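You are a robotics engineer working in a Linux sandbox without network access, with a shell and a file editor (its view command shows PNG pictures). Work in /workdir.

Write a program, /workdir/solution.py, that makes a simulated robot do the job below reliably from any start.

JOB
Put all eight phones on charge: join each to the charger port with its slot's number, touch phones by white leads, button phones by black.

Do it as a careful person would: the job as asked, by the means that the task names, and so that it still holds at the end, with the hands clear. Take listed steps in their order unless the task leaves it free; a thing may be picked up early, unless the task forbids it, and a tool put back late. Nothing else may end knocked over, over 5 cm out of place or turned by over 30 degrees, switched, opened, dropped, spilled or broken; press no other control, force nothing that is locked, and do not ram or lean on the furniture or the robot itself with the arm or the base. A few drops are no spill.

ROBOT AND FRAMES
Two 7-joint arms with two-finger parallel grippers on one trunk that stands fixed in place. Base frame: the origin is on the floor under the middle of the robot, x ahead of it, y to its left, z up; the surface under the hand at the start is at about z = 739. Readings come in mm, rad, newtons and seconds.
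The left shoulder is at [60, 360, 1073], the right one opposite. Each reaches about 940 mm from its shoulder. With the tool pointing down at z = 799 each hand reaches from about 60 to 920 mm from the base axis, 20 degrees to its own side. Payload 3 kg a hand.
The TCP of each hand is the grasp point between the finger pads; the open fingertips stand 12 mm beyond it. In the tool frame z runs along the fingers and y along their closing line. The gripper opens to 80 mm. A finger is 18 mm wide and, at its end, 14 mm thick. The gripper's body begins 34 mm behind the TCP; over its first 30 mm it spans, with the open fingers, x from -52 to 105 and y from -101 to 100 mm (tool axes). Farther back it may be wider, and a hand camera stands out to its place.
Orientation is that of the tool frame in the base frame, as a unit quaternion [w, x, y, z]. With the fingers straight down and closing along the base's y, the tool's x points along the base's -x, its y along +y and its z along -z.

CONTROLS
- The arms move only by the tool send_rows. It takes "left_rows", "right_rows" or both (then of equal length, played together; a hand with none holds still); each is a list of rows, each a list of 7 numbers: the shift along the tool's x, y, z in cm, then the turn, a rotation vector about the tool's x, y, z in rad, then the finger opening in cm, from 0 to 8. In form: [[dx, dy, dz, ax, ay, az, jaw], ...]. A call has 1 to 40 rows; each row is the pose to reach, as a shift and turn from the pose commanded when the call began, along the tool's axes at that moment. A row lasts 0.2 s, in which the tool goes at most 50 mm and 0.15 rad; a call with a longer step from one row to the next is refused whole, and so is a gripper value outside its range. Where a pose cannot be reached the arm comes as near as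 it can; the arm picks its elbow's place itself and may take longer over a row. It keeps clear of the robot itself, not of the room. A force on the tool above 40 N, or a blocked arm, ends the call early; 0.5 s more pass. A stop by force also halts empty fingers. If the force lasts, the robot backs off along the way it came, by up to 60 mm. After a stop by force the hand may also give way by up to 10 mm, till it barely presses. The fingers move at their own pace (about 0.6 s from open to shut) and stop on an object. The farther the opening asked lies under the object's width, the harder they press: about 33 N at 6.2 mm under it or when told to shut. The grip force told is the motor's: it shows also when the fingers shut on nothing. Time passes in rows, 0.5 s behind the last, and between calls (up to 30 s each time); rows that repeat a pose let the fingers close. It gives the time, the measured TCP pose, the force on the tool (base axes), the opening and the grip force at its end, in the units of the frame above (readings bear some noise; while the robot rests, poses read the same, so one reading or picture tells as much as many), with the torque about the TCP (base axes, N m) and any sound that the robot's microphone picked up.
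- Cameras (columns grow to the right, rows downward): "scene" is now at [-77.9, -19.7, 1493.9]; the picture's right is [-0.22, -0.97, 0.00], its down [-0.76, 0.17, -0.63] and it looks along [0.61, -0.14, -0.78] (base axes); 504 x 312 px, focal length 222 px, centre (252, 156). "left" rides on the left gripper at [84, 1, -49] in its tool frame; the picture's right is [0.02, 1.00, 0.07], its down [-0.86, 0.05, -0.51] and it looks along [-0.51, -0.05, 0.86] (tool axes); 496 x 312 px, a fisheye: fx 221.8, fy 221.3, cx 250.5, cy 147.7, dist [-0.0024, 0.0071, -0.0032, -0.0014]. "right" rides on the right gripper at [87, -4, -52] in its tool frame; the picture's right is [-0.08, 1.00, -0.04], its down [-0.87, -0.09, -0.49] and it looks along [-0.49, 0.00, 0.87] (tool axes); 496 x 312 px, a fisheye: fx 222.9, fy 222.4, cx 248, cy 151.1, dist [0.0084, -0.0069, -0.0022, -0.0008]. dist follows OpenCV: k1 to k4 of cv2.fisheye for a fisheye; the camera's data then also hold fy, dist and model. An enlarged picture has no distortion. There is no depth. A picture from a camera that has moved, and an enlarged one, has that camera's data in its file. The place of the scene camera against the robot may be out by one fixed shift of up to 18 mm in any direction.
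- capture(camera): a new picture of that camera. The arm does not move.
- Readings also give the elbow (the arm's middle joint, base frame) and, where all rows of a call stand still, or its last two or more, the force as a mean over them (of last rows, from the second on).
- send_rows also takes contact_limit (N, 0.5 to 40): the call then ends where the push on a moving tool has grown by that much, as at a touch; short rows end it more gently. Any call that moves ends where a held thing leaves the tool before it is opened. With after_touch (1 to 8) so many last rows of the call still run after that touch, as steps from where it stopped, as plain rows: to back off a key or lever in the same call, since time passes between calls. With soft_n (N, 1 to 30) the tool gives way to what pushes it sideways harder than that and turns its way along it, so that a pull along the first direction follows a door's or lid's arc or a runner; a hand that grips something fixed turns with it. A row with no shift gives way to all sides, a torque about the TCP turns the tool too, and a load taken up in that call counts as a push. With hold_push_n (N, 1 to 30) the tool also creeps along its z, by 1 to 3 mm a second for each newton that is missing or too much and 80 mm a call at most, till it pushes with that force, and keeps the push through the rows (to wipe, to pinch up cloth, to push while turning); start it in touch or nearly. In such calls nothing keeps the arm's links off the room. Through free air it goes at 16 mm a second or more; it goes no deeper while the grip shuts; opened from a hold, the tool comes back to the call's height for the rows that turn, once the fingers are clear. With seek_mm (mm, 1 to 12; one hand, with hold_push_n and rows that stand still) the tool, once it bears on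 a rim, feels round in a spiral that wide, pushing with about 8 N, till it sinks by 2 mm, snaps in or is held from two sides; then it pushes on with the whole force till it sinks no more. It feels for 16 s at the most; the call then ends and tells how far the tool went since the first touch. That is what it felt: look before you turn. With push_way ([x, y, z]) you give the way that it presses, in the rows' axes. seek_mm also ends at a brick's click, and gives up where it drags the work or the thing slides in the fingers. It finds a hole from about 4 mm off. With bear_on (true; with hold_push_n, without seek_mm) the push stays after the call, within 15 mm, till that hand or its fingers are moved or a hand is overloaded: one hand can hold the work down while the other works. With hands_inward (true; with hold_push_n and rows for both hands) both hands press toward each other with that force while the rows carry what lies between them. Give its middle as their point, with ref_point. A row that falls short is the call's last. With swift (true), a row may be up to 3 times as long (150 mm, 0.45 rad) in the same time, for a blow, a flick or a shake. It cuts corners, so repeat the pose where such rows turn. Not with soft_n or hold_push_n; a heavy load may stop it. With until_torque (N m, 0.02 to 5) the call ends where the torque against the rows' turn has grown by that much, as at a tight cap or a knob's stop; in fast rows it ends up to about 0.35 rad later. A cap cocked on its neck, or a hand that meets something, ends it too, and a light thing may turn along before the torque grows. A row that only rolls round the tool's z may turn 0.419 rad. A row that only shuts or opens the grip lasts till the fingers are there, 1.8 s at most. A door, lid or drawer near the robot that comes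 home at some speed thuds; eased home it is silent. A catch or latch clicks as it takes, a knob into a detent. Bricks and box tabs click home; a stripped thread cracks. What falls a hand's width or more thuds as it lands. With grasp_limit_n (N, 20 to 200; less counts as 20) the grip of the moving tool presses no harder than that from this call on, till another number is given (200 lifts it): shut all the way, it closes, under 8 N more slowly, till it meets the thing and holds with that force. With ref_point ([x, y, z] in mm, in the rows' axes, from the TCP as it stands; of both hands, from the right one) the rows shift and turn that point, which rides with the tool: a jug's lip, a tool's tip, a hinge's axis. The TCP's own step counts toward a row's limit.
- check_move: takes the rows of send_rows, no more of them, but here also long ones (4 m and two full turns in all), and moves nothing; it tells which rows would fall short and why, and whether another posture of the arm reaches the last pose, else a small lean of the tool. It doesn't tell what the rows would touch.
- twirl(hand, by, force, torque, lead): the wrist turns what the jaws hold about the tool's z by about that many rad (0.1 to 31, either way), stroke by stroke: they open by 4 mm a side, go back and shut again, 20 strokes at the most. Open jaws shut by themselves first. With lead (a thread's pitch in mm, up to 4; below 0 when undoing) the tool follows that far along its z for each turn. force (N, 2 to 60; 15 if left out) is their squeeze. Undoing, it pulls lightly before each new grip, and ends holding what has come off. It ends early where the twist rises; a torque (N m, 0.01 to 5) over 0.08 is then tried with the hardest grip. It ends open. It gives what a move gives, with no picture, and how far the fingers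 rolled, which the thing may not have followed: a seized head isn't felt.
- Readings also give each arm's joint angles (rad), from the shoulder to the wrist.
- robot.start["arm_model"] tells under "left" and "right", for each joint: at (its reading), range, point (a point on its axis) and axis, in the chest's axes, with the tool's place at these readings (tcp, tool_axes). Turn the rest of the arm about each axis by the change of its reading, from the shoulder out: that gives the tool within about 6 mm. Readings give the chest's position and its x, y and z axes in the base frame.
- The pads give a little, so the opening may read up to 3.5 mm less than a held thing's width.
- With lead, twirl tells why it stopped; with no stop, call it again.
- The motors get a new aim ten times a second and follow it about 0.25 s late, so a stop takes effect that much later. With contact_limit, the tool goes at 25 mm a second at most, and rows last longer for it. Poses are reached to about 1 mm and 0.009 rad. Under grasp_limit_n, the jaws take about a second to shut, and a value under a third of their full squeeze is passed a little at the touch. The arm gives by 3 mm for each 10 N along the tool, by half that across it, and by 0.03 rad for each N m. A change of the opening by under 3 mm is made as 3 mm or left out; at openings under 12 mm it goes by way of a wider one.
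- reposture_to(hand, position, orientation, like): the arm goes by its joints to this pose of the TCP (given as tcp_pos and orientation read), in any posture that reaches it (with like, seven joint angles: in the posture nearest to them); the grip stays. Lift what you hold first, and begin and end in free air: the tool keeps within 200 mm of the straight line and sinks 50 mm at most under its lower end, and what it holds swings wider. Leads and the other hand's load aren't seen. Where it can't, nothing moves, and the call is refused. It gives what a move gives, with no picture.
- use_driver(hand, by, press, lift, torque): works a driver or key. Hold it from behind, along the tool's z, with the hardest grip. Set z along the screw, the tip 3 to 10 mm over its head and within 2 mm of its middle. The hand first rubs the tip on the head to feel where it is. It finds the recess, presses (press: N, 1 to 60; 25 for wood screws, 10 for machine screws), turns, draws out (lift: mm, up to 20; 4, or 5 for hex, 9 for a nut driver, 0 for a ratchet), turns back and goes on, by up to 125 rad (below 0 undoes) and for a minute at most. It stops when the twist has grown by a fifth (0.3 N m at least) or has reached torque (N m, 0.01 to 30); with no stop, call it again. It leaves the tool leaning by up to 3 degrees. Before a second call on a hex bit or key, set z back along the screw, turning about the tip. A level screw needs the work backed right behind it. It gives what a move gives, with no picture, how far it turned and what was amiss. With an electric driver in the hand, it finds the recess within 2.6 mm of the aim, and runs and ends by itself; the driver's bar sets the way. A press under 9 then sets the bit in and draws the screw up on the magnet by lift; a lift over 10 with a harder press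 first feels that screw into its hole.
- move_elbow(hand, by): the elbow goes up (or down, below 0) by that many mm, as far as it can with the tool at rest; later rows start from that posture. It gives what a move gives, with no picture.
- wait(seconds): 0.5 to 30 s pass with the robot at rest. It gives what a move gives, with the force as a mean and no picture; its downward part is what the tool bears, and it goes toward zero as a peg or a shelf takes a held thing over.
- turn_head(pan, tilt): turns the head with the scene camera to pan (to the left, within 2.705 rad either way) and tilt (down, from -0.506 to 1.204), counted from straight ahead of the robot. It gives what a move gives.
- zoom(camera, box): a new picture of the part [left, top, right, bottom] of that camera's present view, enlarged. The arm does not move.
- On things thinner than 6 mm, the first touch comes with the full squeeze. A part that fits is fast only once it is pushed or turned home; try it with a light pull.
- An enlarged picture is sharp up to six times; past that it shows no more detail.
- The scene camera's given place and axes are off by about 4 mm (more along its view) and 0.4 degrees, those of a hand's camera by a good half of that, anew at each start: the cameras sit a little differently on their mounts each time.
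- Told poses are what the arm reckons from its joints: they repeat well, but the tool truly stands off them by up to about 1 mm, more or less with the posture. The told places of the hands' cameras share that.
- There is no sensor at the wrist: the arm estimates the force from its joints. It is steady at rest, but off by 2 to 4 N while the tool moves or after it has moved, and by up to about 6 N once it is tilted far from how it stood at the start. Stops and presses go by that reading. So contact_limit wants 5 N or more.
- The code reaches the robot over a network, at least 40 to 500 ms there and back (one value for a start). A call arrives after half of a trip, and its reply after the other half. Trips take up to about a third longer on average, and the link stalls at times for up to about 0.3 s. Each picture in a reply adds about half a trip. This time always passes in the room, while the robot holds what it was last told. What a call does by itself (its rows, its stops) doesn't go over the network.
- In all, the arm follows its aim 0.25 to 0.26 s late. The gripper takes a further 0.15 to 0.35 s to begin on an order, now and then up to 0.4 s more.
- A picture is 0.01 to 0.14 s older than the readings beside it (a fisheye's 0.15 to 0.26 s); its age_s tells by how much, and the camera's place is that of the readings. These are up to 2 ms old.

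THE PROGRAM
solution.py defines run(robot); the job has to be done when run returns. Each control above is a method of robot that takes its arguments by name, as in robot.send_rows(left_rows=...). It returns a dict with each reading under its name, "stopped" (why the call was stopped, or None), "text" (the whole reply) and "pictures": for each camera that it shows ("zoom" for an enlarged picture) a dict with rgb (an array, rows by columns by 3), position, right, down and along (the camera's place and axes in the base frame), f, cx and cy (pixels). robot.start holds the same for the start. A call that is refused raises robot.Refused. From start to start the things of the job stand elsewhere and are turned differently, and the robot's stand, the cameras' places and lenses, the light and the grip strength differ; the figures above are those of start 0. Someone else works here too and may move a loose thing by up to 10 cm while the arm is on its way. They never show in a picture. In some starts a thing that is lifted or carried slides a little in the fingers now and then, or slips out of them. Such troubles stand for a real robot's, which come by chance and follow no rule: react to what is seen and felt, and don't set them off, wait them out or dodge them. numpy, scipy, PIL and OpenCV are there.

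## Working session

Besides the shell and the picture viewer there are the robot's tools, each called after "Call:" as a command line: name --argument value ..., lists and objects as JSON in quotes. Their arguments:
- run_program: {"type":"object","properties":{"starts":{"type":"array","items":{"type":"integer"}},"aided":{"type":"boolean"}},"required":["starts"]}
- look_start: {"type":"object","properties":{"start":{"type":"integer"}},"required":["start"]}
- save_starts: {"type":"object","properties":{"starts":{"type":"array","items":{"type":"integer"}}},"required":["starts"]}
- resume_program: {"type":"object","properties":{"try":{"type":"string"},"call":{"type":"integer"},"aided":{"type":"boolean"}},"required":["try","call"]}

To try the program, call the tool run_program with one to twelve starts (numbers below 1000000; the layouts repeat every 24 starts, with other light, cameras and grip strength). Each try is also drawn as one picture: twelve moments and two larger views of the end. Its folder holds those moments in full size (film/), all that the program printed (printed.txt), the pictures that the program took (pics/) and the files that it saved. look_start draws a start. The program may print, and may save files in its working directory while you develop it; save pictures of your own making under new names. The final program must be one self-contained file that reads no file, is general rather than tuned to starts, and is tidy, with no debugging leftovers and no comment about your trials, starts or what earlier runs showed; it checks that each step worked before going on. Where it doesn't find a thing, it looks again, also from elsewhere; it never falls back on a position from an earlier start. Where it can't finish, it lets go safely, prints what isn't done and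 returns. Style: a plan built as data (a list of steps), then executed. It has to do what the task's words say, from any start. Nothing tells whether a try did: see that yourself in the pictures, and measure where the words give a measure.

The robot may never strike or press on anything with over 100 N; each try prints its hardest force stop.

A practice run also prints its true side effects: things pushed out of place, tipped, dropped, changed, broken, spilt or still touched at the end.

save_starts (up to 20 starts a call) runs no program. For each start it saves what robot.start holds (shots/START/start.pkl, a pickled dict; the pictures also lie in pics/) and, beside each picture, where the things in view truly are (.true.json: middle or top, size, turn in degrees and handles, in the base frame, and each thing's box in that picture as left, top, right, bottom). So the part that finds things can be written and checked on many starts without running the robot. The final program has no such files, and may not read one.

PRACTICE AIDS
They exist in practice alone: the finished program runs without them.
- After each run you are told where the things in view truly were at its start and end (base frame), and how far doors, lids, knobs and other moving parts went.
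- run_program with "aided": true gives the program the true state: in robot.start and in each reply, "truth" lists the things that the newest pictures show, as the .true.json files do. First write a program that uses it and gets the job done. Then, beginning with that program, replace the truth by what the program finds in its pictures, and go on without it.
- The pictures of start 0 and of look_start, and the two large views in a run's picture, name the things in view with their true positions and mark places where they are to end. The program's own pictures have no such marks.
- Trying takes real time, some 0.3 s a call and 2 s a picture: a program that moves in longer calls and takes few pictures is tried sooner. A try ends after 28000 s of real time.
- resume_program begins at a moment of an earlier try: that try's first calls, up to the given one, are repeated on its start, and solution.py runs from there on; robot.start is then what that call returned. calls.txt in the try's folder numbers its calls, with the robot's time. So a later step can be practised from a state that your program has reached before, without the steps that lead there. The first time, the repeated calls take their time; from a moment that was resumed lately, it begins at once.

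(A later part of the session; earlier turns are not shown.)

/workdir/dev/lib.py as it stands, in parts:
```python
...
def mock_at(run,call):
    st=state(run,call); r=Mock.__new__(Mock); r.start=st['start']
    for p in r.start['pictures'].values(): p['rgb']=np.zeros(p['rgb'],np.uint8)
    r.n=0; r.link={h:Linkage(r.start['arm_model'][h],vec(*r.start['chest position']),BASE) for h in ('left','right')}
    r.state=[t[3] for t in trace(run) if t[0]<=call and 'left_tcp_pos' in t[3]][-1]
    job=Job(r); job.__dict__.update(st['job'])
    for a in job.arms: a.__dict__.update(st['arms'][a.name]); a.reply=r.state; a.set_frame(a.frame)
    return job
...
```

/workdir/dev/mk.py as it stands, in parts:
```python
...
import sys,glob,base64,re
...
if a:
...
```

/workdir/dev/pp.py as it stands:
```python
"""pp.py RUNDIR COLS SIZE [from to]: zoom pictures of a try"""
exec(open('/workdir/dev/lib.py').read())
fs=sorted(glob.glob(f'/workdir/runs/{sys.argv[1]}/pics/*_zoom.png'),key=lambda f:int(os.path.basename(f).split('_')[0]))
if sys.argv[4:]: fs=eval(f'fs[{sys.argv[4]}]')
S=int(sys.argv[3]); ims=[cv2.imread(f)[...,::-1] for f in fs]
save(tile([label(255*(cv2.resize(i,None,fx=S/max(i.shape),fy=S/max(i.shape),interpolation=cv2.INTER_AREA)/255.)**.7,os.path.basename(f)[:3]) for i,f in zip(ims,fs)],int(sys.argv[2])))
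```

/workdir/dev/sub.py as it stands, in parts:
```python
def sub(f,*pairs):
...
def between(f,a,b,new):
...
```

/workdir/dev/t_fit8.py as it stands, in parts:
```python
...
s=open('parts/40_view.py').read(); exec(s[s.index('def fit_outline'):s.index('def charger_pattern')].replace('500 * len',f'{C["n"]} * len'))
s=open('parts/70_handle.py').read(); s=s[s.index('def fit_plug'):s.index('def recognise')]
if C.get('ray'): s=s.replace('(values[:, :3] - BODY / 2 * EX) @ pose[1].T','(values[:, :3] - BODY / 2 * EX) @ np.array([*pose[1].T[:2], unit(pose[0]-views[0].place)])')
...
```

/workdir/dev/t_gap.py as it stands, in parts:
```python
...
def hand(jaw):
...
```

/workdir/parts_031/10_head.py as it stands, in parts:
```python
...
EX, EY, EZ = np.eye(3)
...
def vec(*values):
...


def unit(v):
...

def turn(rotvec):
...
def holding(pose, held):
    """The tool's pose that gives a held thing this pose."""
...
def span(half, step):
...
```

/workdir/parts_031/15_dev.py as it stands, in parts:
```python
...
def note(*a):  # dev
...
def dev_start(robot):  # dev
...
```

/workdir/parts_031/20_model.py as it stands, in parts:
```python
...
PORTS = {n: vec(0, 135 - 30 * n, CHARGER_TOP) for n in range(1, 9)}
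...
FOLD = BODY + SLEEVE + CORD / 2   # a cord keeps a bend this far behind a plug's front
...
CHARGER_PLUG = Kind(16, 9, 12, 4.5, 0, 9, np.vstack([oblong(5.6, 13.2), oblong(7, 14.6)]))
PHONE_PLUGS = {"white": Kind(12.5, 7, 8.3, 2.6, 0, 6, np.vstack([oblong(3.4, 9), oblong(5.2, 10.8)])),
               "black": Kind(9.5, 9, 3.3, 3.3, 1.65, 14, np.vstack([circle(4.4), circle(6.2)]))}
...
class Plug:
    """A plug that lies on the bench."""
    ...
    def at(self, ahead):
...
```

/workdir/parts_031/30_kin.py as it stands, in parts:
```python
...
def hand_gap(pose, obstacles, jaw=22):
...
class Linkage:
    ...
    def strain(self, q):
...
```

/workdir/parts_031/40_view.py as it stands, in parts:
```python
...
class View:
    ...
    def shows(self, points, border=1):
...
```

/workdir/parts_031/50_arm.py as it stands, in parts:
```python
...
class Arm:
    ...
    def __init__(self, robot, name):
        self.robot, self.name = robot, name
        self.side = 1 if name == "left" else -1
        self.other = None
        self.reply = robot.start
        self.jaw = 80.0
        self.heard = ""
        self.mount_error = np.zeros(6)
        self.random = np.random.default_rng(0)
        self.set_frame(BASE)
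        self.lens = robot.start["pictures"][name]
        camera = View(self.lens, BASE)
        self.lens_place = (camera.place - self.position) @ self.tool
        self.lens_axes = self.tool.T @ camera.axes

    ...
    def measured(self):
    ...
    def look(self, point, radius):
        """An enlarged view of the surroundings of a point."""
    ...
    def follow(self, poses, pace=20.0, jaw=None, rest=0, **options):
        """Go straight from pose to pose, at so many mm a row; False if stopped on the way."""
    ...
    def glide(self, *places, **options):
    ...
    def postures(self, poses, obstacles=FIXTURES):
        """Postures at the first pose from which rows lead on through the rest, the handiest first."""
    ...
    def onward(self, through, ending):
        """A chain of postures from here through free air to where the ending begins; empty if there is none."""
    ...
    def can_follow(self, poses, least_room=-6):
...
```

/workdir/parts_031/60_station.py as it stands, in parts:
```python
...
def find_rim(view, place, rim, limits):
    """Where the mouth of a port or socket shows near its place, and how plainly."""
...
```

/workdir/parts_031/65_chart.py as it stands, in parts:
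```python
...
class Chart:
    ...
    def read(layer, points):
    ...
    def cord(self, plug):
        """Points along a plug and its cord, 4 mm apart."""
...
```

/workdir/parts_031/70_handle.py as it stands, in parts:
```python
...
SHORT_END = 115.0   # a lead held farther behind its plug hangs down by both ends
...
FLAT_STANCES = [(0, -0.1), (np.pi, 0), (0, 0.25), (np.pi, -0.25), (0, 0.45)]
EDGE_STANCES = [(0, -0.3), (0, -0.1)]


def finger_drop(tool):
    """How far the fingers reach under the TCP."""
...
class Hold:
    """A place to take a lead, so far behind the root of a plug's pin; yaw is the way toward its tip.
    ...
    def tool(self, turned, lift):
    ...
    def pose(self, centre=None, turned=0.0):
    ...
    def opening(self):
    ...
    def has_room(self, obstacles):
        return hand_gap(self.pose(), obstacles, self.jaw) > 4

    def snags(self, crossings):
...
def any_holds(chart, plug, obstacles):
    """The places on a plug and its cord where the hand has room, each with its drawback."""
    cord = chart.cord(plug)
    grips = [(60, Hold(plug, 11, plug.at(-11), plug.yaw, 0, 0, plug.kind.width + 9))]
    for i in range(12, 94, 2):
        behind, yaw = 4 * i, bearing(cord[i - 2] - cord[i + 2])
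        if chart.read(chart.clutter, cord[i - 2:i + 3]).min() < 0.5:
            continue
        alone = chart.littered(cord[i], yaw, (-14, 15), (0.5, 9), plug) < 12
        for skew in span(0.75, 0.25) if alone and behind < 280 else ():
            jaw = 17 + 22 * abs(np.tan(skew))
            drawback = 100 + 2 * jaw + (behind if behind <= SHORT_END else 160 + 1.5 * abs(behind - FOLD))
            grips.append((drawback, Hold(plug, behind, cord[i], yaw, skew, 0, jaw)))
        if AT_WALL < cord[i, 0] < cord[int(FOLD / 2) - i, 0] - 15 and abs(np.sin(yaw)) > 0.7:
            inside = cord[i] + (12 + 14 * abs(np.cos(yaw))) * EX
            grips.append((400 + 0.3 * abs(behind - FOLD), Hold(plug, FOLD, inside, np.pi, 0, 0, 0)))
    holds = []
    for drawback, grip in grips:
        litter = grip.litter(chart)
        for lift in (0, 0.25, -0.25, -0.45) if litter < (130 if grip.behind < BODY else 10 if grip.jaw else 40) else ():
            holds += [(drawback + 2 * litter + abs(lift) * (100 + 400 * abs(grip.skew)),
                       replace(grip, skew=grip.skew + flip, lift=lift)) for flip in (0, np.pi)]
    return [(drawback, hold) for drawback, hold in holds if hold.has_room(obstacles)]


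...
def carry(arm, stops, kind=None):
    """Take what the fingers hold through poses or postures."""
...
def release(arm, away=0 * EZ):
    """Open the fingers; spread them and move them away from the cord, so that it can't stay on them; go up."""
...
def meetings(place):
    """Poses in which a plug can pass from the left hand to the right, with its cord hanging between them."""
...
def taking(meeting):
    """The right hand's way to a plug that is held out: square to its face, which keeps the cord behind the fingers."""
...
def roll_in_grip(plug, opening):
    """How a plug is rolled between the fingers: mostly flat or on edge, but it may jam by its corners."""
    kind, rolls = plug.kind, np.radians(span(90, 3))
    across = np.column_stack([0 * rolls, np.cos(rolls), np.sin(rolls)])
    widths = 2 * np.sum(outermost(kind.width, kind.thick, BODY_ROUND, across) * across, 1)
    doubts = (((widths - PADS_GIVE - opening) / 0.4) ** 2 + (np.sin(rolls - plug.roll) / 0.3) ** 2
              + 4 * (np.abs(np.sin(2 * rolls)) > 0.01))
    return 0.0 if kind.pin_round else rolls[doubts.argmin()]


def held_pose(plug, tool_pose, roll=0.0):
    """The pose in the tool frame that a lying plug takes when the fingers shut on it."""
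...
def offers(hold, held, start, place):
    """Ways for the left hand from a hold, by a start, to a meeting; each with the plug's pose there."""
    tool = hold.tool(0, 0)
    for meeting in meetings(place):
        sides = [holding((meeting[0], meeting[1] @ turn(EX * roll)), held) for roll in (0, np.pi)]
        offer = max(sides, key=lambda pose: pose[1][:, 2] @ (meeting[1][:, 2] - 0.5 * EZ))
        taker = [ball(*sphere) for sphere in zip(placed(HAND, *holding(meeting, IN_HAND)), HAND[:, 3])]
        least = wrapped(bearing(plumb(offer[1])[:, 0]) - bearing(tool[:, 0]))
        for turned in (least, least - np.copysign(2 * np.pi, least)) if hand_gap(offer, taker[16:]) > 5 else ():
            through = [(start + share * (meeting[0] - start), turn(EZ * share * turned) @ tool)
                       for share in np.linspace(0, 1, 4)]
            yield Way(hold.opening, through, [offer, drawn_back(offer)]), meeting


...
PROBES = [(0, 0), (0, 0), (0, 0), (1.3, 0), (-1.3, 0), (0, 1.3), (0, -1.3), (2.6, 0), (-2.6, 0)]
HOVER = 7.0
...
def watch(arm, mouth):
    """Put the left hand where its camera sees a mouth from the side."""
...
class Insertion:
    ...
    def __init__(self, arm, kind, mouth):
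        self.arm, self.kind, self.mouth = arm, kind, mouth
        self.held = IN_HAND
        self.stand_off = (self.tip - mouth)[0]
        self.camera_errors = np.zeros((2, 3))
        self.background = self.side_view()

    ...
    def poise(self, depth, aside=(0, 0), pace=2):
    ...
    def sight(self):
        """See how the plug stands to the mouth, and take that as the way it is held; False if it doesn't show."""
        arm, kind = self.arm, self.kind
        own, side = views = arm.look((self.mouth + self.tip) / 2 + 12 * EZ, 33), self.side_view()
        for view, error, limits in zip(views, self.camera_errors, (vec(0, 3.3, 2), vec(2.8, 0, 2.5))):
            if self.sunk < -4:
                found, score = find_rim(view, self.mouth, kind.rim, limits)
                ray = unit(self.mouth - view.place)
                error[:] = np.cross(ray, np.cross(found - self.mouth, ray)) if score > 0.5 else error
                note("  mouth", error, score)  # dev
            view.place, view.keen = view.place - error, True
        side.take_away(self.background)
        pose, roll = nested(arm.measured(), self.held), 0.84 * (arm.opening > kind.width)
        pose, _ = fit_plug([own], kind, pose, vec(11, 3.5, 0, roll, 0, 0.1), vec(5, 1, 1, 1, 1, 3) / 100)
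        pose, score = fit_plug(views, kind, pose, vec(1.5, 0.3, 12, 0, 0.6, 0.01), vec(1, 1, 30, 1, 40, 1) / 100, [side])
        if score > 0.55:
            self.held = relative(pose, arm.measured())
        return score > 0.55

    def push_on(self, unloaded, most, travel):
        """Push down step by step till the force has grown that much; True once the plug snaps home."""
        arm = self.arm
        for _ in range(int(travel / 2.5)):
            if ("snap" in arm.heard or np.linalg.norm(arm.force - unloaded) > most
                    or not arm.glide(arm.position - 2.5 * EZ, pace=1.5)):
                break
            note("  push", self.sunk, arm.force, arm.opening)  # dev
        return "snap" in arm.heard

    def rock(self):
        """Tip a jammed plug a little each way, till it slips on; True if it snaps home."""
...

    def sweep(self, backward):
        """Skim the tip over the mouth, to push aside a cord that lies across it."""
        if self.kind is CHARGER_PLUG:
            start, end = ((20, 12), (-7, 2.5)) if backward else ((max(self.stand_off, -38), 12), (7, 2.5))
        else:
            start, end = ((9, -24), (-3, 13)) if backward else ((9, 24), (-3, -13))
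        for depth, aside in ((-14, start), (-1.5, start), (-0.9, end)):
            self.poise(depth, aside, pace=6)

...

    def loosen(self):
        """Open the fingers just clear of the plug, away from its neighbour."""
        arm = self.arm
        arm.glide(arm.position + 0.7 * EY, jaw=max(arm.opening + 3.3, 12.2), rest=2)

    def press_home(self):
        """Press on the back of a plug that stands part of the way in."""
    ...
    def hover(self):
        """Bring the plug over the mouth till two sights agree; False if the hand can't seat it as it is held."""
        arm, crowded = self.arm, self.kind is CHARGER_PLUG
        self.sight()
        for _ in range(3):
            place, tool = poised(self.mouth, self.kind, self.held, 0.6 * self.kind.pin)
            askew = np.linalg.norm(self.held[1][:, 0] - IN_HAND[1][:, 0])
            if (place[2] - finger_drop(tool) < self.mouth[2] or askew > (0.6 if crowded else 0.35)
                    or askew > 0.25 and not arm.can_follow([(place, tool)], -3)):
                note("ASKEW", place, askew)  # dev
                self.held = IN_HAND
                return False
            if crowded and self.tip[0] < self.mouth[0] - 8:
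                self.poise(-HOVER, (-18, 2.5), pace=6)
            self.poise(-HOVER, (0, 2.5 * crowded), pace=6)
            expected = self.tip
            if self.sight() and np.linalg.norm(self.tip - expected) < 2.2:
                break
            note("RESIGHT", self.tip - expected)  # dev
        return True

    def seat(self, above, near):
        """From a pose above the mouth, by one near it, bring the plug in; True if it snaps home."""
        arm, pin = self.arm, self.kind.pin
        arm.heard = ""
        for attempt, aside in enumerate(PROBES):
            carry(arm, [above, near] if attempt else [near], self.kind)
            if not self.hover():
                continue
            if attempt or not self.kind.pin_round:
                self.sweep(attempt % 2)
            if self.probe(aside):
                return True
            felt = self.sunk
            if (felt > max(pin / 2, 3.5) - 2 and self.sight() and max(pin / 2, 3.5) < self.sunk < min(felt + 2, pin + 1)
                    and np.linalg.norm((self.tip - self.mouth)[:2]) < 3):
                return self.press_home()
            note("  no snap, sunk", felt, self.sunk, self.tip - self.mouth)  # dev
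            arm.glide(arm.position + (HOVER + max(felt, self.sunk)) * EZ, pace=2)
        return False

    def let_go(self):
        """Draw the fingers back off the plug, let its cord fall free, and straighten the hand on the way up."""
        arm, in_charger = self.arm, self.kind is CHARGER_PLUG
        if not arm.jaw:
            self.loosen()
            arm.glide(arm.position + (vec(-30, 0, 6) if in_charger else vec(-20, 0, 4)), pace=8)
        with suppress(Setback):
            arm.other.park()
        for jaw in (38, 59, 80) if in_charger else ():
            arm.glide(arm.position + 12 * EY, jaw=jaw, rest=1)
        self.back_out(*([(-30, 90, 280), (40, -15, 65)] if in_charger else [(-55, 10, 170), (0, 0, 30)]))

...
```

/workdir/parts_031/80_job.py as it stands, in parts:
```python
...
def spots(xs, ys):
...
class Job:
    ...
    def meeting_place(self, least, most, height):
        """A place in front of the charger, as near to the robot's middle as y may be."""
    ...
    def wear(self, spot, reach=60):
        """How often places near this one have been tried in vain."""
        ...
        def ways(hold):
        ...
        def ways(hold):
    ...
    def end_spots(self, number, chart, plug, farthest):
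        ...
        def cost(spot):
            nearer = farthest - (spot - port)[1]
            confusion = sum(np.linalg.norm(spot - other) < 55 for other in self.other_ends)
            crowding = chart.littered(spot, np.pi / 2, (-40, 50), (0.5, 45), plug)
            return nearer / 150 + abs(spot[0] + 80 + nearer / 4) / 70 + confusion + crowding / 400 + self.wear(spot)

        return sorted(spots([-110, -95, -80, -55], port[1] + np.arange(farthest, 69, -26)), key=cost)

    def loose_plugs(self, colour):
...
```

```bash
cd /workdir && cat runs/02[3-6]_start*/log.txt runs/031_start*/log.txt | grep -E "closed (left|right) 9.50|SEATED 9.5" | awk '$3=="closed"&&$4=="left"{l=$6} $3=="closed"&&$4=="right"{n++; if(l>9.6||$6>9.6) print l,$6} END{print n}'; python - <<'EOF'
exec(open('/workdir/dev/sub.py').read())
sub('50_arm.py','''        self.mount_error = np.zeros(6)
''','''        self.mount_error = np.zeros(6)
        self.sight_errors = [0 * EZ], [0 * EZ]   # how far off the camera has seen sockets, and ports
''')
sub('70_handle.py',
'''        self.camera_errors = np.zeros((2, 3))
''','''        self.in_charger = kind is CHARGER_PLUG
        self.caught = False   # whether the phone has come up with the plug
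''',
'''        for view, error, limits in zip(views, self.camera_errors, (vec(0, 3.3, 2), vec(2.8, 0, 2.5))):
            if self.sunk < -4:
                found, score = find_rim(view, self.mouth, kind.rim, limits)
                ray = unit(self.mouth - view.place)
                error[:] = np.cross(ray, np.cross(found - self.mouth, ray)) if score > 0.5 else error
                note("  mouth", error, score)  # dev
            view.place, view.keen = view.place - error, True
''','''        for view, hand, limits in zip(views, (arm, arm.other), (vec(0, 1.4, 2), vec(2.8, 0, 2.5))):
            errors = hand.sight_errors[self.in_charger]
            if self.sunk < -4:
                found, score = find_rim(view, self.mouth, kind.rim, limits)
                ray = unit(self.mouth - view.place)
                if score > (0.5 if self.in_charger else 0.37):
                    errors.append(np.cross(ray, np.cross(found - self.mouth, ray)))
                self.mouth_shows = score > 0.37
                note("  mouth", errors[-1], score)  # dev
            view.place, view.keen = view.place - np.median(errors[-3:], 0), True
''',
'''        self.caught = False   # whether the phone has come up with the plug
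''','''        self.mouth_shows = True   # whether the side view last showed the mouth in its place
''',
'''        for _ in range(int(travel / 2.5)):
            if ("snap" in arm.heard or np.linalg.norm(arm.force - unloaded) > most
''','''        for _ in range(int(travel / 2.5)):
            if ("snap" in arm.heard or np.linalg.norm(arm.force - unloaded) > most or self.sunk > self.kind.pin + 7
''',
'''        arm, crowded = self.arm, self.kind is CHARGER_PLUG
''','''        arm, crowded = self.arm, self.in_charger
''',
'''        arm, in_charger = self.arm, self.kind is CHARGER_PLUG
''','''        arm, in_charger = self.arm, self.in_charger
''')
between('70_handle.py','    def sweep(self','    def loosen(','''    def sweep(self, attempt):
        """Skim the tip over the mouth, to push aside a cord that lies across it; later attempts go farther, both ways."""
        if not self.in_charger:
            way = [(9, -24), (-3, 13)] if attempt % 2 else [(9, 24), (-3, -13)]
        elif attempt % 2:
            way = [(20, 14), (-26, 14), (-26, 3), (0, 2.5)]
        else:
            way = [(-38, 14), (22, 14), (22, 3), (0, 2.5)] if attempt else [(-38, 12), (7, 2.5)]
        for depth, (x, y) in [(-14, way[0]), (-1.4, way[0]), *((-0.8, place) for place in way[1:])]:
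            self.poise(depth, (max(x, self.stand_off), y), pace=6)

    def probe(self, aside, entered):
        """Lower the plug and push, harder once it has entered; True if it snaps home, and is still lightly pressed."""
        arm, pin = self.arm, self.kind.pin
        self.poise(-1.0 if self.in_charger else -1.9, aside)
        aim = 2 * vec(*aside) - (self.tip - self.mouth)[:2]
        self.poise(-1.0 if self.in_charger else -1.3, aim)
        unloaded = arm.force
        self.poise(5, aim, pace=1.5)
        note("  probe", aside, self.sunk, arm.force - unloaded, self.tip - self.mouth)  # dev
        snapped = self.push_on(unloaded, 13, pin + 10) or (entered or self.sunk > 1.2) and (
            self.push_on(unloaded, 18, pin + 5) or self.rock() or self.push_on(unloaded, 27, pin + 3))
        if snapped:
            arm.glide(arm.position - 2 * EZ, pace=1)
            note("SEATED", self.kind.width, aside, self.sunk, (arm.force - unloaded)[2], self.tip - self.mouth)  # dev
        arm.glide(vec(*arm.position[:2], arm.measured()[0][2] - 2.5 * snapped), pace=4)
        return snapped

''')
between('70_handle.py','    def seat(self','    def let_go(','''    def seat(self, above, near):
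        """From a pose above the mouth, by one near it, bring the plug in; True if it snaps home.

        A phone comes up with a plug that has caught in it, so the hand rises no farther till the mouth shows.
        """
        arm, pin, caught = self.arm, self.kind.pin, False
        arm.heard = ""
        for attempt, aside in enumerate(PROBES):
            if not caught:
                carry(arm, [above, near] if attempt else [near], self.kind)
                if not self.hover():
                    continue
                if attempt or not self.kind.pin_round:
                    self.sweep(attempt)
            if self.probe((0, 0) if caught else aside, caught):
                return True
            felt = self.sunk
            if (felt > max(pin / 2, 3.5) - 2 and self.sight() and max(pin / 2, 3.5) < self.sunk < min(felt + 2, pin + 1)
                    and np.linalg.norm((self.tip - self.mouth)[:2]) < 3):
                return self.press_home()
            note("  no snap, sunk", felt, self.sunk, self.tip - self.mouth)  # dev
            arm.glide(arm.position + (HOVER + np.clip(felt, self.sunk, 12)) * EZ, pace=2)
            if not self.in_charger:
                self.sight()
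                caught = not self.mouth_shows
                if caught: note("CAUGHT")  # dev
        if caught:
            self.poise(1)
        return caught and self.press_home()

''')
EOF
grep -n "sunk > self.kind.pin + 7" -B4 -A5 parts/70_handle.py | head -20
```

```text
11.70 8.80
11.90 11.90
11.50 8.80
11.60 8.90
11.50 8.80
12.00 12.30
12.00 8.70
12.00 12.20
12.20 12.40
11.90 12.20
11.90 11.90
11.20 8.80
11.70 11.90
11.90 8.80
145
427-    def push_on(self, unloaded, most, travel):
428-        """Push down step by step till the force has grown that much; True once the plug snaps home."""
429-        arm = self.arm
430-        for _ in range(int(travel / 2.5)):
431:            if ("snap" in arm.heard or np.linalg.norm(arm.force - unloaded) > most or self.sunk > self.kind.pin + 7
432-                    or not arm.glide(arm.position - 2.5 * EZ, pace=1.5)):
433-                break
434-            note("  push", self.sunk, arm.force, arm.opening)  # dev
435-        return "snap" in arm.heard
436-
```

```bash
cd /workdir && python - <<'EOF'
exec(open('/workdir/dev/sub.py').read())
sub('70_handle.py',
'''    return 0.0 if kind.pin_round else rolls[doubts.argmin()]
''','''    return np.pi / 4 * (opening > kind.width + 0.8) if kind.pin_round else rolls[doubts.argmin()]
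''',
'''    tool = hold.tool(0, 0)
    for meeting in meetings(place):
        sides = [holding((meeting[0], meeting[1] @ turn(EX * roll)), held) for roll in (0, np.pi)]
''','''    tool, rolls = hold.tool(0, 0), np.radians(range(0, 360, 90 if hold.plug.kind.pin_round else 180))
    for meeting in meetings(place):
        sides = [holding((meeting[0], meeting[1] @ turn(EX * roll)), held) for roll in rolls]
''',
'''        return hand_gap(self.pose(), obstacles, self.jaw) > 4
''','''        return hand_gap(self.pose(), obstacles, self.jaw) > (2 if 0 < self.jaw < 15 else 4)
''',
'''        for skew in span(0.75, 0.25) if alone and behind < 280 else ():
            jaw = 17 + 22 * abs(np.tan(skew))
            drawback = 100 + 2 * jaw + (behind if behind <= SHORT_END else 160 + 1.5 * abs(behind - FOLD))
''','''        for skew, jaw in CORD_STANCES if alone and behind < 280 else ():
            drawback = 100 + 2 * max(jaw, 170 - 10 * jaw) + (behind if behind <= SHORT_END else 160 + 1.5 * abs(behind - FOLD))
''',
'''EDGE_STANCES = [(0, -0.3), (0, -0.1)]
''','''EDGE_STANCES = [(0, -0.3), (0, -0.1)]
# Turn, opening and drawback of a hand that takes a cord.
CORD_STANCES = [(0, 9, 230), *((skew, 17 + 22 * abs(np.tan(skew)), 134 + 50 * abs(skew)) for skew in span(0.75, 0.25))]
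''',
'''        for skew, jaw in CORD_STANCES if alone and behind < 280 else ():
            drawback = 100 + 2 * max(jaw, 170 - 10 * jaw) + (behind if behind <= SHORT_END else 160 + 1.5 * abs(behind - FOLD))
''','''        for skew, jaw, drawback in CORD_STANCES if alone and behind < 280 else ():
            drawback += behind if behind <= SHORT_END else 160 + 1.5 * abs(behind - FOLD)
''')
sub('80_job.py',
'''            return nearer / 150 + abs(spot[0] + 80 + nearer / 4) / 70 + confusion + crowding / 400 + self.wear(spot)

        return sorted(spots([-110, -95, -80, -55], port[1] + np.arange(farthest, 69, -26)), key=cost)
''','''            return nearer / 150 + abs(spot[0] + 88 + nearer / 5) / 70 + confusion + crowding / 400 + self.wear(spot)

        ys = port[1] + np.arange(farthest, 69, -26)
        return sorted(spots([-115, -100, -88], ys) + spots([-60], ys[ys > 210]), key=cost)
''')
EOF
cat > dev/t_45.py <<'EOF'
exec(open('/workdir/dev/lib.py').read())
note=lambda *a:None
for f in sorted(glob.glob('/workdir/runs/031_start*/log.txt')+glob.glob('/workdir/runs/026_start*/log.txt')):
    run=f.split('/')[-2]; L=open(f).read().split('\n'); done=0
    for i,l in enumerate(L):
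        if 'closed left 9.50' in l and (float(l.split()[5])>10.3 or done==0):
            done=1; c=int(l[1:].split()[0]); job=mock_at(run,c); A,B=job.arms
            nums=lambda k:[float(v) for v in re.findall(r'-?\d+\.?\d*(?:e[-+]\d+)?',[x for x in L[:i] if k in x][-1].split(']',1)[1])]
            li=nums('] lies'); r=nums('] reach'); n=int(nums('STEP connect')[0])
            plug=Plug(PHONE_PLUGS['black'],'black',vec(*li[-6:-3]),np.radians(li[-3])); hold=Hold(plug,r[5],plug.at(-r[5]),plug.yaw,r[6],r[7],18)
            A.follow(hold.opening[:1]); place=job.meeting_place(PORTS[n][1]-100,PORTS[n][1]+170,230); res=[]
            for roll in (0,np.pi/4):
                held=held_pose(plug,hold.pose(),roll); res.append(None)
                for k,(way,m) in enumerate(offers(hold,held,hold.opening[0][0],place)):
                    ch=A.onward(way.through,way.ending)
                    if ch and len(B.postures(taking(m))): res[-1]=(k,round(float(A.linkage.strain(ch[-1])),2),way.ending[0][1][:,2].round(1).tolist()); break
            print(run,c,n,l.split()[5],res)
EOF
timeout 550 python dev/t_45.py
```

```text
026_start26 152 8 8.50 [(0, 0.09, [-0.3, -0.9, -0.2]), (0, 0.1, [0.2, -0.7, -0.7])]
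026_start32 170 8 8.60 [(0, 0.07, [-0.3, -0.9, -0.2]), (0, 0.1, [0.2, -0.7, -0.7])]
026_start38 155 8 8.60 [(0, 0.07, [-0.3, -0.9, -0.2]), (0, 0.1, [0.2, -0.7, -0.7])]
026_start39 195 8 8.40 [(0, 0.19, [-0.3, -0.9, -0.2]), (0, 0.19, [0.2, -0.7, -0.7])]
026_start40 139 8 8.80 [(0, 0.01, [-0.3, -0.9, -0.2]), (0, 0.11, [0.2, -0.7, -0.7])]
026_start41 158 8 8.80 [(0, 0.13, [-0.3, -0.9, -0.2]), (0, 0.12, [0.2, -0.7, -0.7])]
026_start42 178 8 8.60 [(0, 0.01, [-0.3, -0.9, -0.2]), (0, 0.16, [0.2, -0.7, -0.7])]
026_start42 855 5 11.90 [(0, 0.02, [-0.3, -0.9, -0.2]), (0, 0.05, [0.2, -0.7, -0.7])]
026_start43 158 8 8.50 [(0, 0.03, [-0.3, -0.9, -0.2]), (0, 0.09, [0.2, -0.7, -0.7])]
026_start44 160 8 8.60 [(0, 0.07, [-0.3, -0.9, -0.2]), (0, 0.11, [0.2, -0.7, -0.7])]
026_start45 153 8 8.50 [(0, 0.11, [-0.3, -0.9, -0.2]), (0, 0.12, [0.2, -0.7, -0.7])]
026_start47 151 8 8.80 [(0, 0.03, [-0.3, -0.9, -0.2]), (0, 0.11, [0.2, -0.7, -0.7])]
031_start48 165 8 8.70 [(0, 0.02, [-0.3, -0.9, -0.2]), (0, 0.07, [0.2, -0.7, -0.7])]
031_start49 165 8 8.60 [(0, 0.24, [-0.3, -0.9, -0.2]), (0, 0.13, [0.2, -0.7, -0.7])]
031_start49 764 7 11.90 [(0, 0.02, [-0.3, -0.9, -0.2]), (0, 0.15, [0.2, -0.7, -0.7])]
031_start51 158 8 8.60 [(0, 0.03, [-0.3, -0.9, -0.2]), (0, 0.07, [0.2, -0.7, -0.7])]
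031_start52 157 8 8.90 [(0, 0.01, [-0.3, -0.9, -0.2]), (0, 0.04, [0.2, -0.7, -0.7])]
031_start53 159 8 8.70 [(0, 0.05, [-0.3, -0.9, -0.2]), (0, 0.12, [0.2, -0.7, -0.7])]
031_start53 756 5 11.20 [(0, 0.07, [-0.3, -0.9, -0.2]), (0, 0.16, [0.2, -0.7, -0.7])]
031_start54 157 8 11.70 [(0, 0.05, [-0.3, -0.9, -0.2]), (0, 0.08, [0.2, -0.7, -0.7])]
031_start55 154 8 8.70 [(0, 0.05, [-0.3, -0.9, -0.2]), (0, 0.09, [0.2, -0.7, -0.7])]
031_start57 161 8 8.60 [(0, 0.08, [-0.3, -0.9, -0.2]), (0, 0.23, [0.2, -0.7, -0.7])]
031_start57 328 7 11.90 [(0, 0.07, [-0.3, -0.9, -0.2]), (0, 0.09, [0.2, -0.7, -0.7])]
031_start58 160 8 8.60 [(0, 0.06, [-0.3, -0.9, -0.2]), (0, 0.17, [0.2, -0.7, -0.7])]
031_start59 156 8 8.70 [(0, 0.03, [-0.3, -0.9, -0.2]), (0, 0.11, [0.2, -0.7, -0.7])]
031_start60 161 8 8.50 [(0, 0.02, [-0.3, -0.9, -0.2]), (0, 0.07, [0.2, -0.7, -0.7])]
031_start61 181 8 8.60 [(0, 0.01, [-0.3, -0.9, -0.2]), (0, 0.13, [0.2, -0.7, -0.7])]
```

```bash
cd /workdir && cat > dev/x_rel.py <<'EOF'
def run(robot):
    robot, job, first = dev_start(robot)
    L, R = job.arms
    R.jaw = 0
    watch(L, vec(-85, 110, 30))
    def shot():
        L.look(R.position + 0 * EZ, 90); R.look(R.position + 10 * R.tool[:, 2], 110); note(R.position, R.force, R.opening)
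    f = R.follow
    def g(*a, **k):
        r = f(*a, **k); shot()
        return r
    R.follow = g
    shot()
    release(R, -EY)
    R.glide(R.position + 60 * EZ)
EOF
python dev/mk.py 031_start60 424 dev/x_rel.py
```

```text
state 380
```

Call:
resume_program --try "031_start60" --call 424

```text
start 60: the program ran to its end; ended at 728 s after 22 calls; force stops 0; side effects: ch lead7 is still touched; picture: runs/032_start60/film.png
truly, at the start (base frame, mm): charging lead middle [577.0, 214.0, 733.0]; charger plug middle [547.0, 107.0, 735.0], turned 175.0 degrees; phone plug middle [589.0, 105.0, 735.0], turned 175.0 degrees; charging lead middle [742.0, 192.0, 733.0]; charger plug middle [705.0, 88.0, 735.0], turned 171.0 degrees; phone plug middle [746.0, 82.0, 735.0], turned 171.0 degrees; charging lead middle [500.0, -434.0, 733.0]; charger plug middle [507.0, -324.0, 735.0], turned -15.0 degrees; phone plug middle [548.0, -336.0, 735.0], turned -15.0 degrees; charging lead middle [687.0, -367.0, 733.0]; phone plug middle [738.0, -271.0, 735.0], turned -17.0 degrees; charging lead middle [438.0, 195.0, 733.0]; charger plug middle [387.0, 97.0, 735.0], turned 163.0 degrees; phone plug middle [426.0, 82.0, 736.0], turned 163.0 degrees; charging lead middle [509.0, 245.0, 733.0]; charger plug middle [460.0, 146.0, 735.0], turned 165.0 degrees
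truly, at the end (base frame, mm): charging lead middle [577.0, 214.0, 733.0]; charger plug middle [547.0, 107.0, 735.0], turned 175.0 degrees; phone plug middle [589.0, 105.0, 735.0], turned 175.0 degrees; charging lead middle [742.0, 192.0, 733.0]; charger plug middle [705.0, 88.0, 735.0], turned 171.0 degrees; phone plug middle [746.0, 82.0, 735.0], turned 171.0 degrees; charging lead middle [501.0, -435.0, 733.0]; charger plug middle [507.0, -324.0, 735.0], turned -15.0 degrees; phone plug middle [548.0, -336.0, 735.0], turned -15.0 degrees; charging lead middle [687.0, -367.0, 733.0]; charging lead middle [533.0, -249.0, 826.0]; charger plug middle [484.0, -234.0, 773.0], turned -95.0 degrees; phone plug middle [573.0, -270.0, 867.0], turned 84.0 degrees; charging lead middle [548.0, -181.0, 827.0]; charger plug middle [488.0, -204.0, 772.0], turned -96.0 degrees; phone plug middle [582.0, -183.0, 867.0], turned 84.0 degrees
```

```bash
cd /workdir; ls -d runs/03[2-9]*; cat runs/032*/log.txt; python dev/pp.py $(ls -d runs/032* | head -1) 4 330
```

```text
runs/032_start60
[425 710s] watch 1.40 [-49.09 297.57 171.76] [-0.21  0.09  0.49  2.47  0.78  0.8  -2.15]
[427 710s] [-84.57  70.02  13.47] [-0.44 -0.55  0.4 ] 1.70
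[430 712s] [-84.57  70.02  13.47] [ 1.05 -0.39  0.5 ] 19.70
[433 714s] [-84.57  70.02  23.47] [ 0.34 -1.27 -0.1 ] 19.70
[436 718s] [-84.57  70.02  23.47] [ 0.16 -1.49  0.3 ] 79.80
[440 722s] [-84.57  15.02  53.47] [-0.55  1.35 -1.2 ] 79.80
[443 725s] [-84.57  15.02 112.  ] [-1.27  0.56 -0.3 ] 79.80
[446 727s] [-84.57  15.02 172.  ] [-0.62  0.13 -1.3 ] 79.80Traceback (most recent call last):
  File "/workdir/dev/pp.py", line 6, in <module>
    save(tile([label(255*(cv2.resize(i,None,fx=S/max(i.shape),fy=S/max(i.shape),interpolation=cv2.INTER_AREA)/255.)**.7,os.path.basename(f)[:3]) for i,f in zip(ims,fs)],int(sys.argv[2])))
         ~~~~^^^^^^^^^^^^^^^^^^^^^^^^^^^^^^^^^^^^^^^^^^^^^^^^^^^^^^^^^^^^^^^^^^^^^^^^^^^^^^^^^^^^^^^^^^^^^^^^^^^^^^^^^^^^^^^^^^^^^^^^^^^^^^^^^^^^^^^^^^^^^^^^^^^^^^^^^^^^^^^^^^^^^^^^^^^^^
  File "<string>", line 9, in tile
ValueError: max() iterable argument is empty
```

View /workdir/pics/a.png

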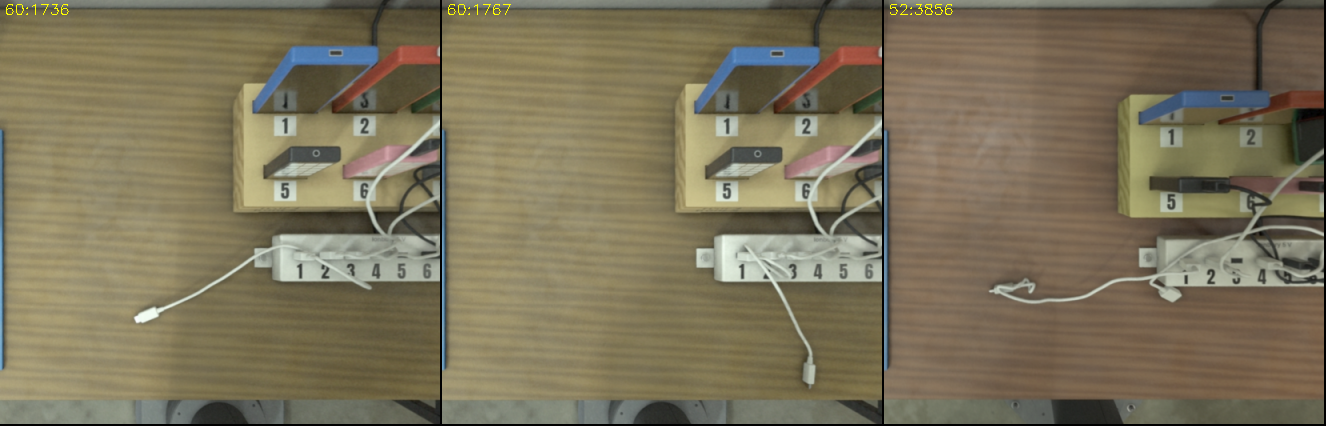

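```bash
cd /workdir && python dev/pp.py 032_start60 4 330 || cat dev/pp.py
```

```text
(no output)
```

View /workdir/pics/a.png

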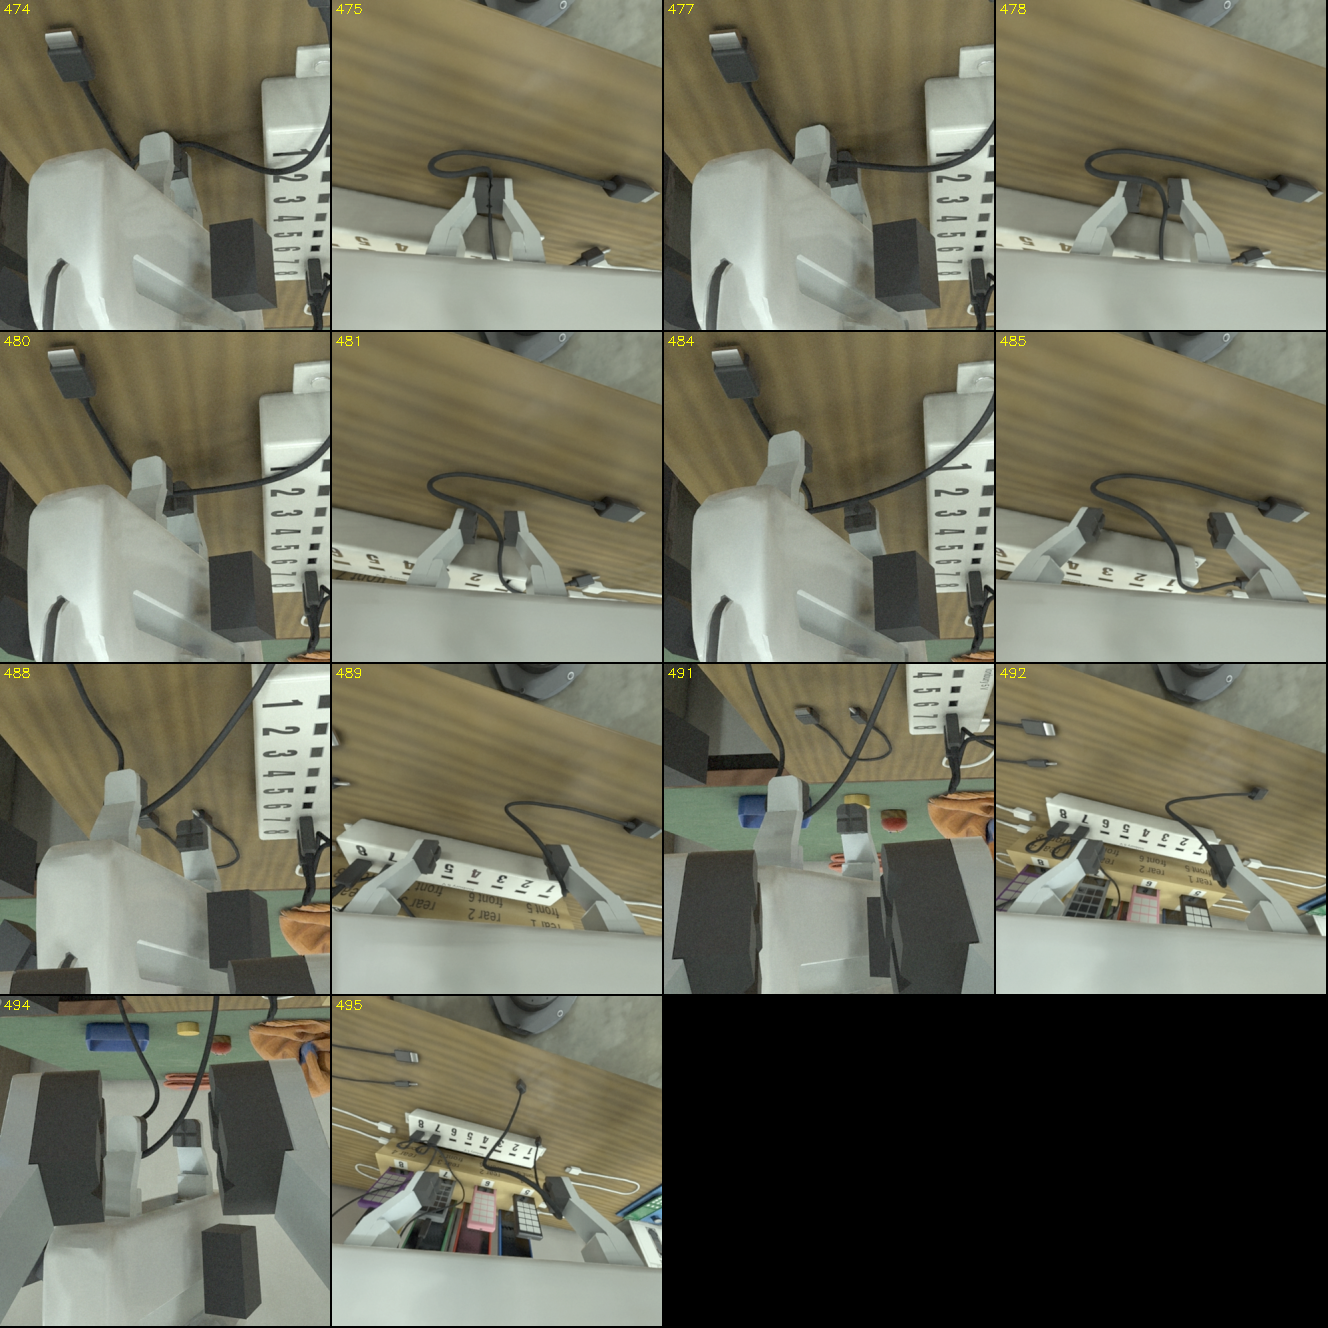

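```bash
cd /workdir && ls -d runs/02[7-9]* runs/030*; for d in runs/02[7-9]*_start38 runs/030_start38; do [ -d $d ] && { echo $d; tail -22 $d/solution.py | grep -n "release\|glide\|follow\|lay_" ; cat $d/log.txt | cut -c1-100; }; done; python dev/pp.py 027_start38 5 265
```

```text
runs/027_start38
runs/028_start38
runs/029_start42
runs/030_start42
runs/027_start38
17:    R.glide(vec(-85, 162, 28)); pics()
18:    R.glide(vec(-85, 162, 15), pace=3); pics()
19:    R.glide(jaw=20, rest=2); pics()
20:    R.glide(R.position + 10 * EZ)
21:    R.glide(jaw=80, rest=3); pics()
22:    R.glide(vec(*R.position[:2], 112), pace=30); pics()
[612 927s] watch 1.40 [-55.75 349.17 169.55] [-0.56 -0.29  0.68  2.78  0.98  0.9  -2.42]
runs/028_start38
20:    lay_down(R, (vec(-85, 162, 15), R.tool), EY)
[619 940s] watch 1.40 [-55.75 349.17 169.55] [-0.56 -0.29  0.68  2.78  0.98  0.9  -2.41]
```

View /workdir/pics/a.png

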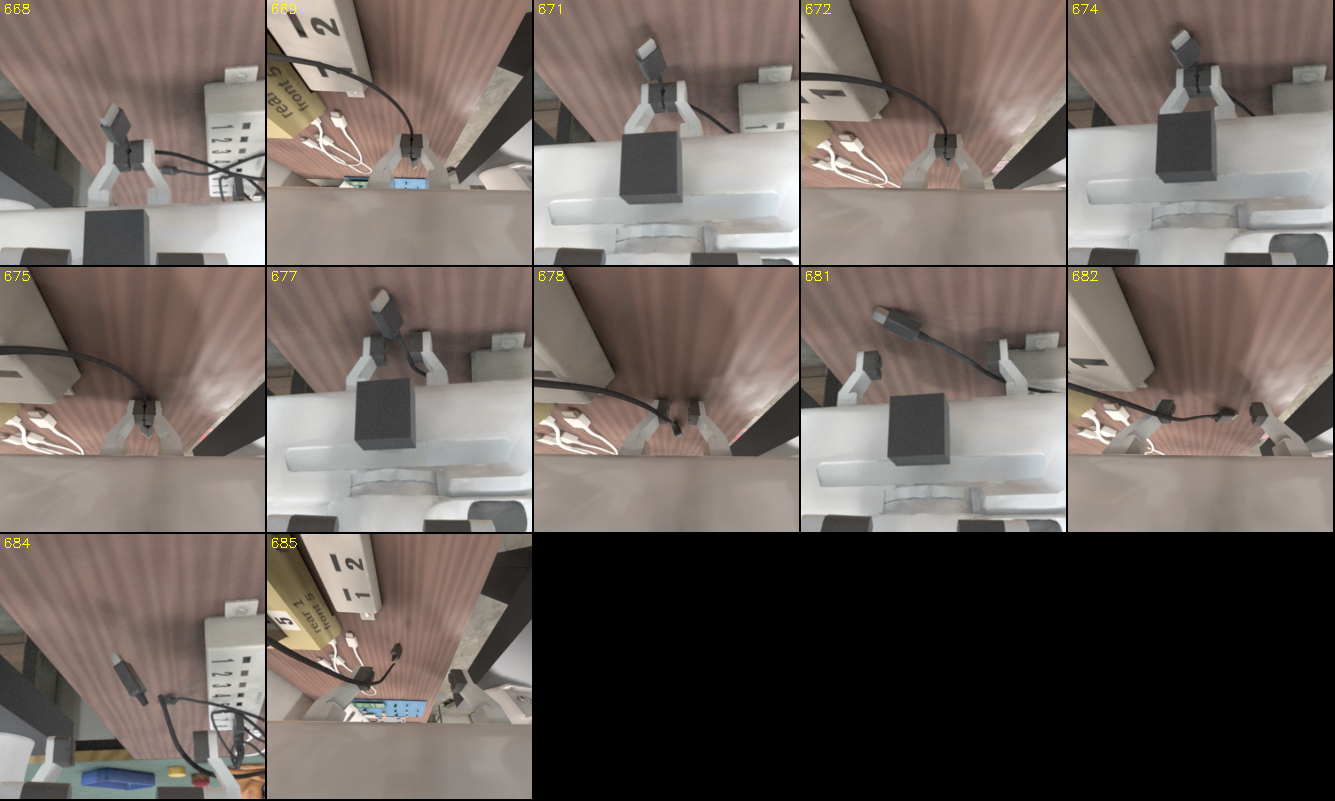

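```bash
cd /workdir && cat > dev/x_rel.py <<'EOF'
def run(robot):
    robot, job, first = dev_start(robot)
    L, R = job.arms
    R.jaw = 0
    def shot():
        R.look(R.position + 10 * R.tool[:, 2], 90); note(R.position, R.force, R.opening)
    release(R, -EY); shot()
    p, T = R.position, R.tool
    R.look(R.position + 42 * np.sign(T[1, 1]) * T[:, 1] - 8 * T[:, 2], 25)
    for a in (0.3, 0.5, 0.7, 0.9):
        pose = p, turn(T[:, 0] * np.sign(T[0, 0]) * a) @ T
        note(a, R.can_follow([pose], 5))
        R.follow([pose]); shot()
    R.follow([(p, T)]); shot()
EOF
python dev/mk.py 031_start60 424 dev/x_rel.py
```

```text
state 380
```

Call:
resume_program --try "031_start60" --call 424

```text
start 60: the program ran to its end; ended at 729 s after 22 calls; force stops 0; side effects: ch lead7 is still touched; picture: runs/033_start60/film.png
truly, at the start (base frame, mm): charging lead middle [577.0, 214.0, 733.0]; charger plug middle [547.0, 107.0, 735.0], turned 175.0 degrees; phone plug middle [589.0, 105.0, 735.0], turned 175.0 degrees; charging lead middle [742.0, 192.0, 733.0]; charger plug middle [705.0, 88.0, 735.0], turned 171.0 degrees; phone plug middle [746.0, 82.0, 735.0], turned 171.0 degrees; charging lead middle [500.0, -434.0, 733.0]; charger plug middle [507.0, -324.0, 735.0], turned -15.0 degrees; phone plug middle [548.0, -336.0, 735.0], turned -15.0 degrees; charging lead middle [687.0, -367.0, 733.0]; phone plug middle [738.0, -271.0, 735.0], turned -17.0 degrees; charging lead middle [438.0, 195.0, 733.0]; charger plug middle [387.0, 97.0, 735.0], turned 163.0 degrees; phone plug middle [426.0, 82.0, 736.0], turned 163.0 degrees; charging lead middle [509.0, 245.0, 733.0]; charger plug middle [460.0, 146.0, 735.0], turned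 165.0 degrees
truly, at the end (base frame, mm): charging lead middle [577.0, 214.0, 733.0]; charger plug middle [547.0, 107.0, 735.0], turned 175.0 degrees; phone plug middle [589.0, 105.0, 735.0], turned 175.0 degrees; charging lead middle [742.0, 192.0, 733.0]; charger plug middle [705.0, 88.0, 735.0], turned 171.0 degrees; phone plug middle [746.0, 82.0, 735.0], turned 171.0 degrees; charging lead middle [501.0, -435.0, 733.0]; charger plug middle [507.0, -324.0, 735.0], turned -15.0 degrees; phone plug middle [548.0, -336.0, 735.0], turned -15.0 degrees; charging lead middle [687.0, -367.0, 733.0]; charging lead middle [533.0, -249.0, 826.0]; charger plug middle [484.0, -234.0, 773.0], turned -95.0 degrees; charging lead middle [548.0, -181.0, 827.0]; charger plug middle [488.0, -204.0, 772.0], turned -96.0 degrees; charging lead middle [387.0, -371.0, 733.0]; charger plug middle [362.0, -257.0, 735.0], turned 3.0 degrees
```

```bash
cd /workdir; cat runs/033*/log.txt; python dev/pp.py 033_start60 4 330
```

```text
[431 716s] [-84.57  15.02 112.  ] [ 0.19 -0.78 -1.1 ] 79.80
[433 716s] 0.30 True
[435 719s] [-84.57  15.02 112.  ] [-0.51  0.95 -0.9 ] 79.80
[436 719s] 0.50 True
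[438 721s] [-84.57  15.02 112.  ] [-1.85  0.4  -0.3 ] 79.80
[439 721s] 0.70 True
[441 723s] [-84.57  15.02 112.  ] [-0.86 -0.4  -0.2 ] 79.80
[442 723s] 0.90 True
[444 725s] [-84.57  15.02 112.  ] [ 0.54 -1.25  1.5 ] 79.80
[446 728s] [-84.57  15.02 112.  ] [-0.12  0.19  0.3 ] 79.80
```

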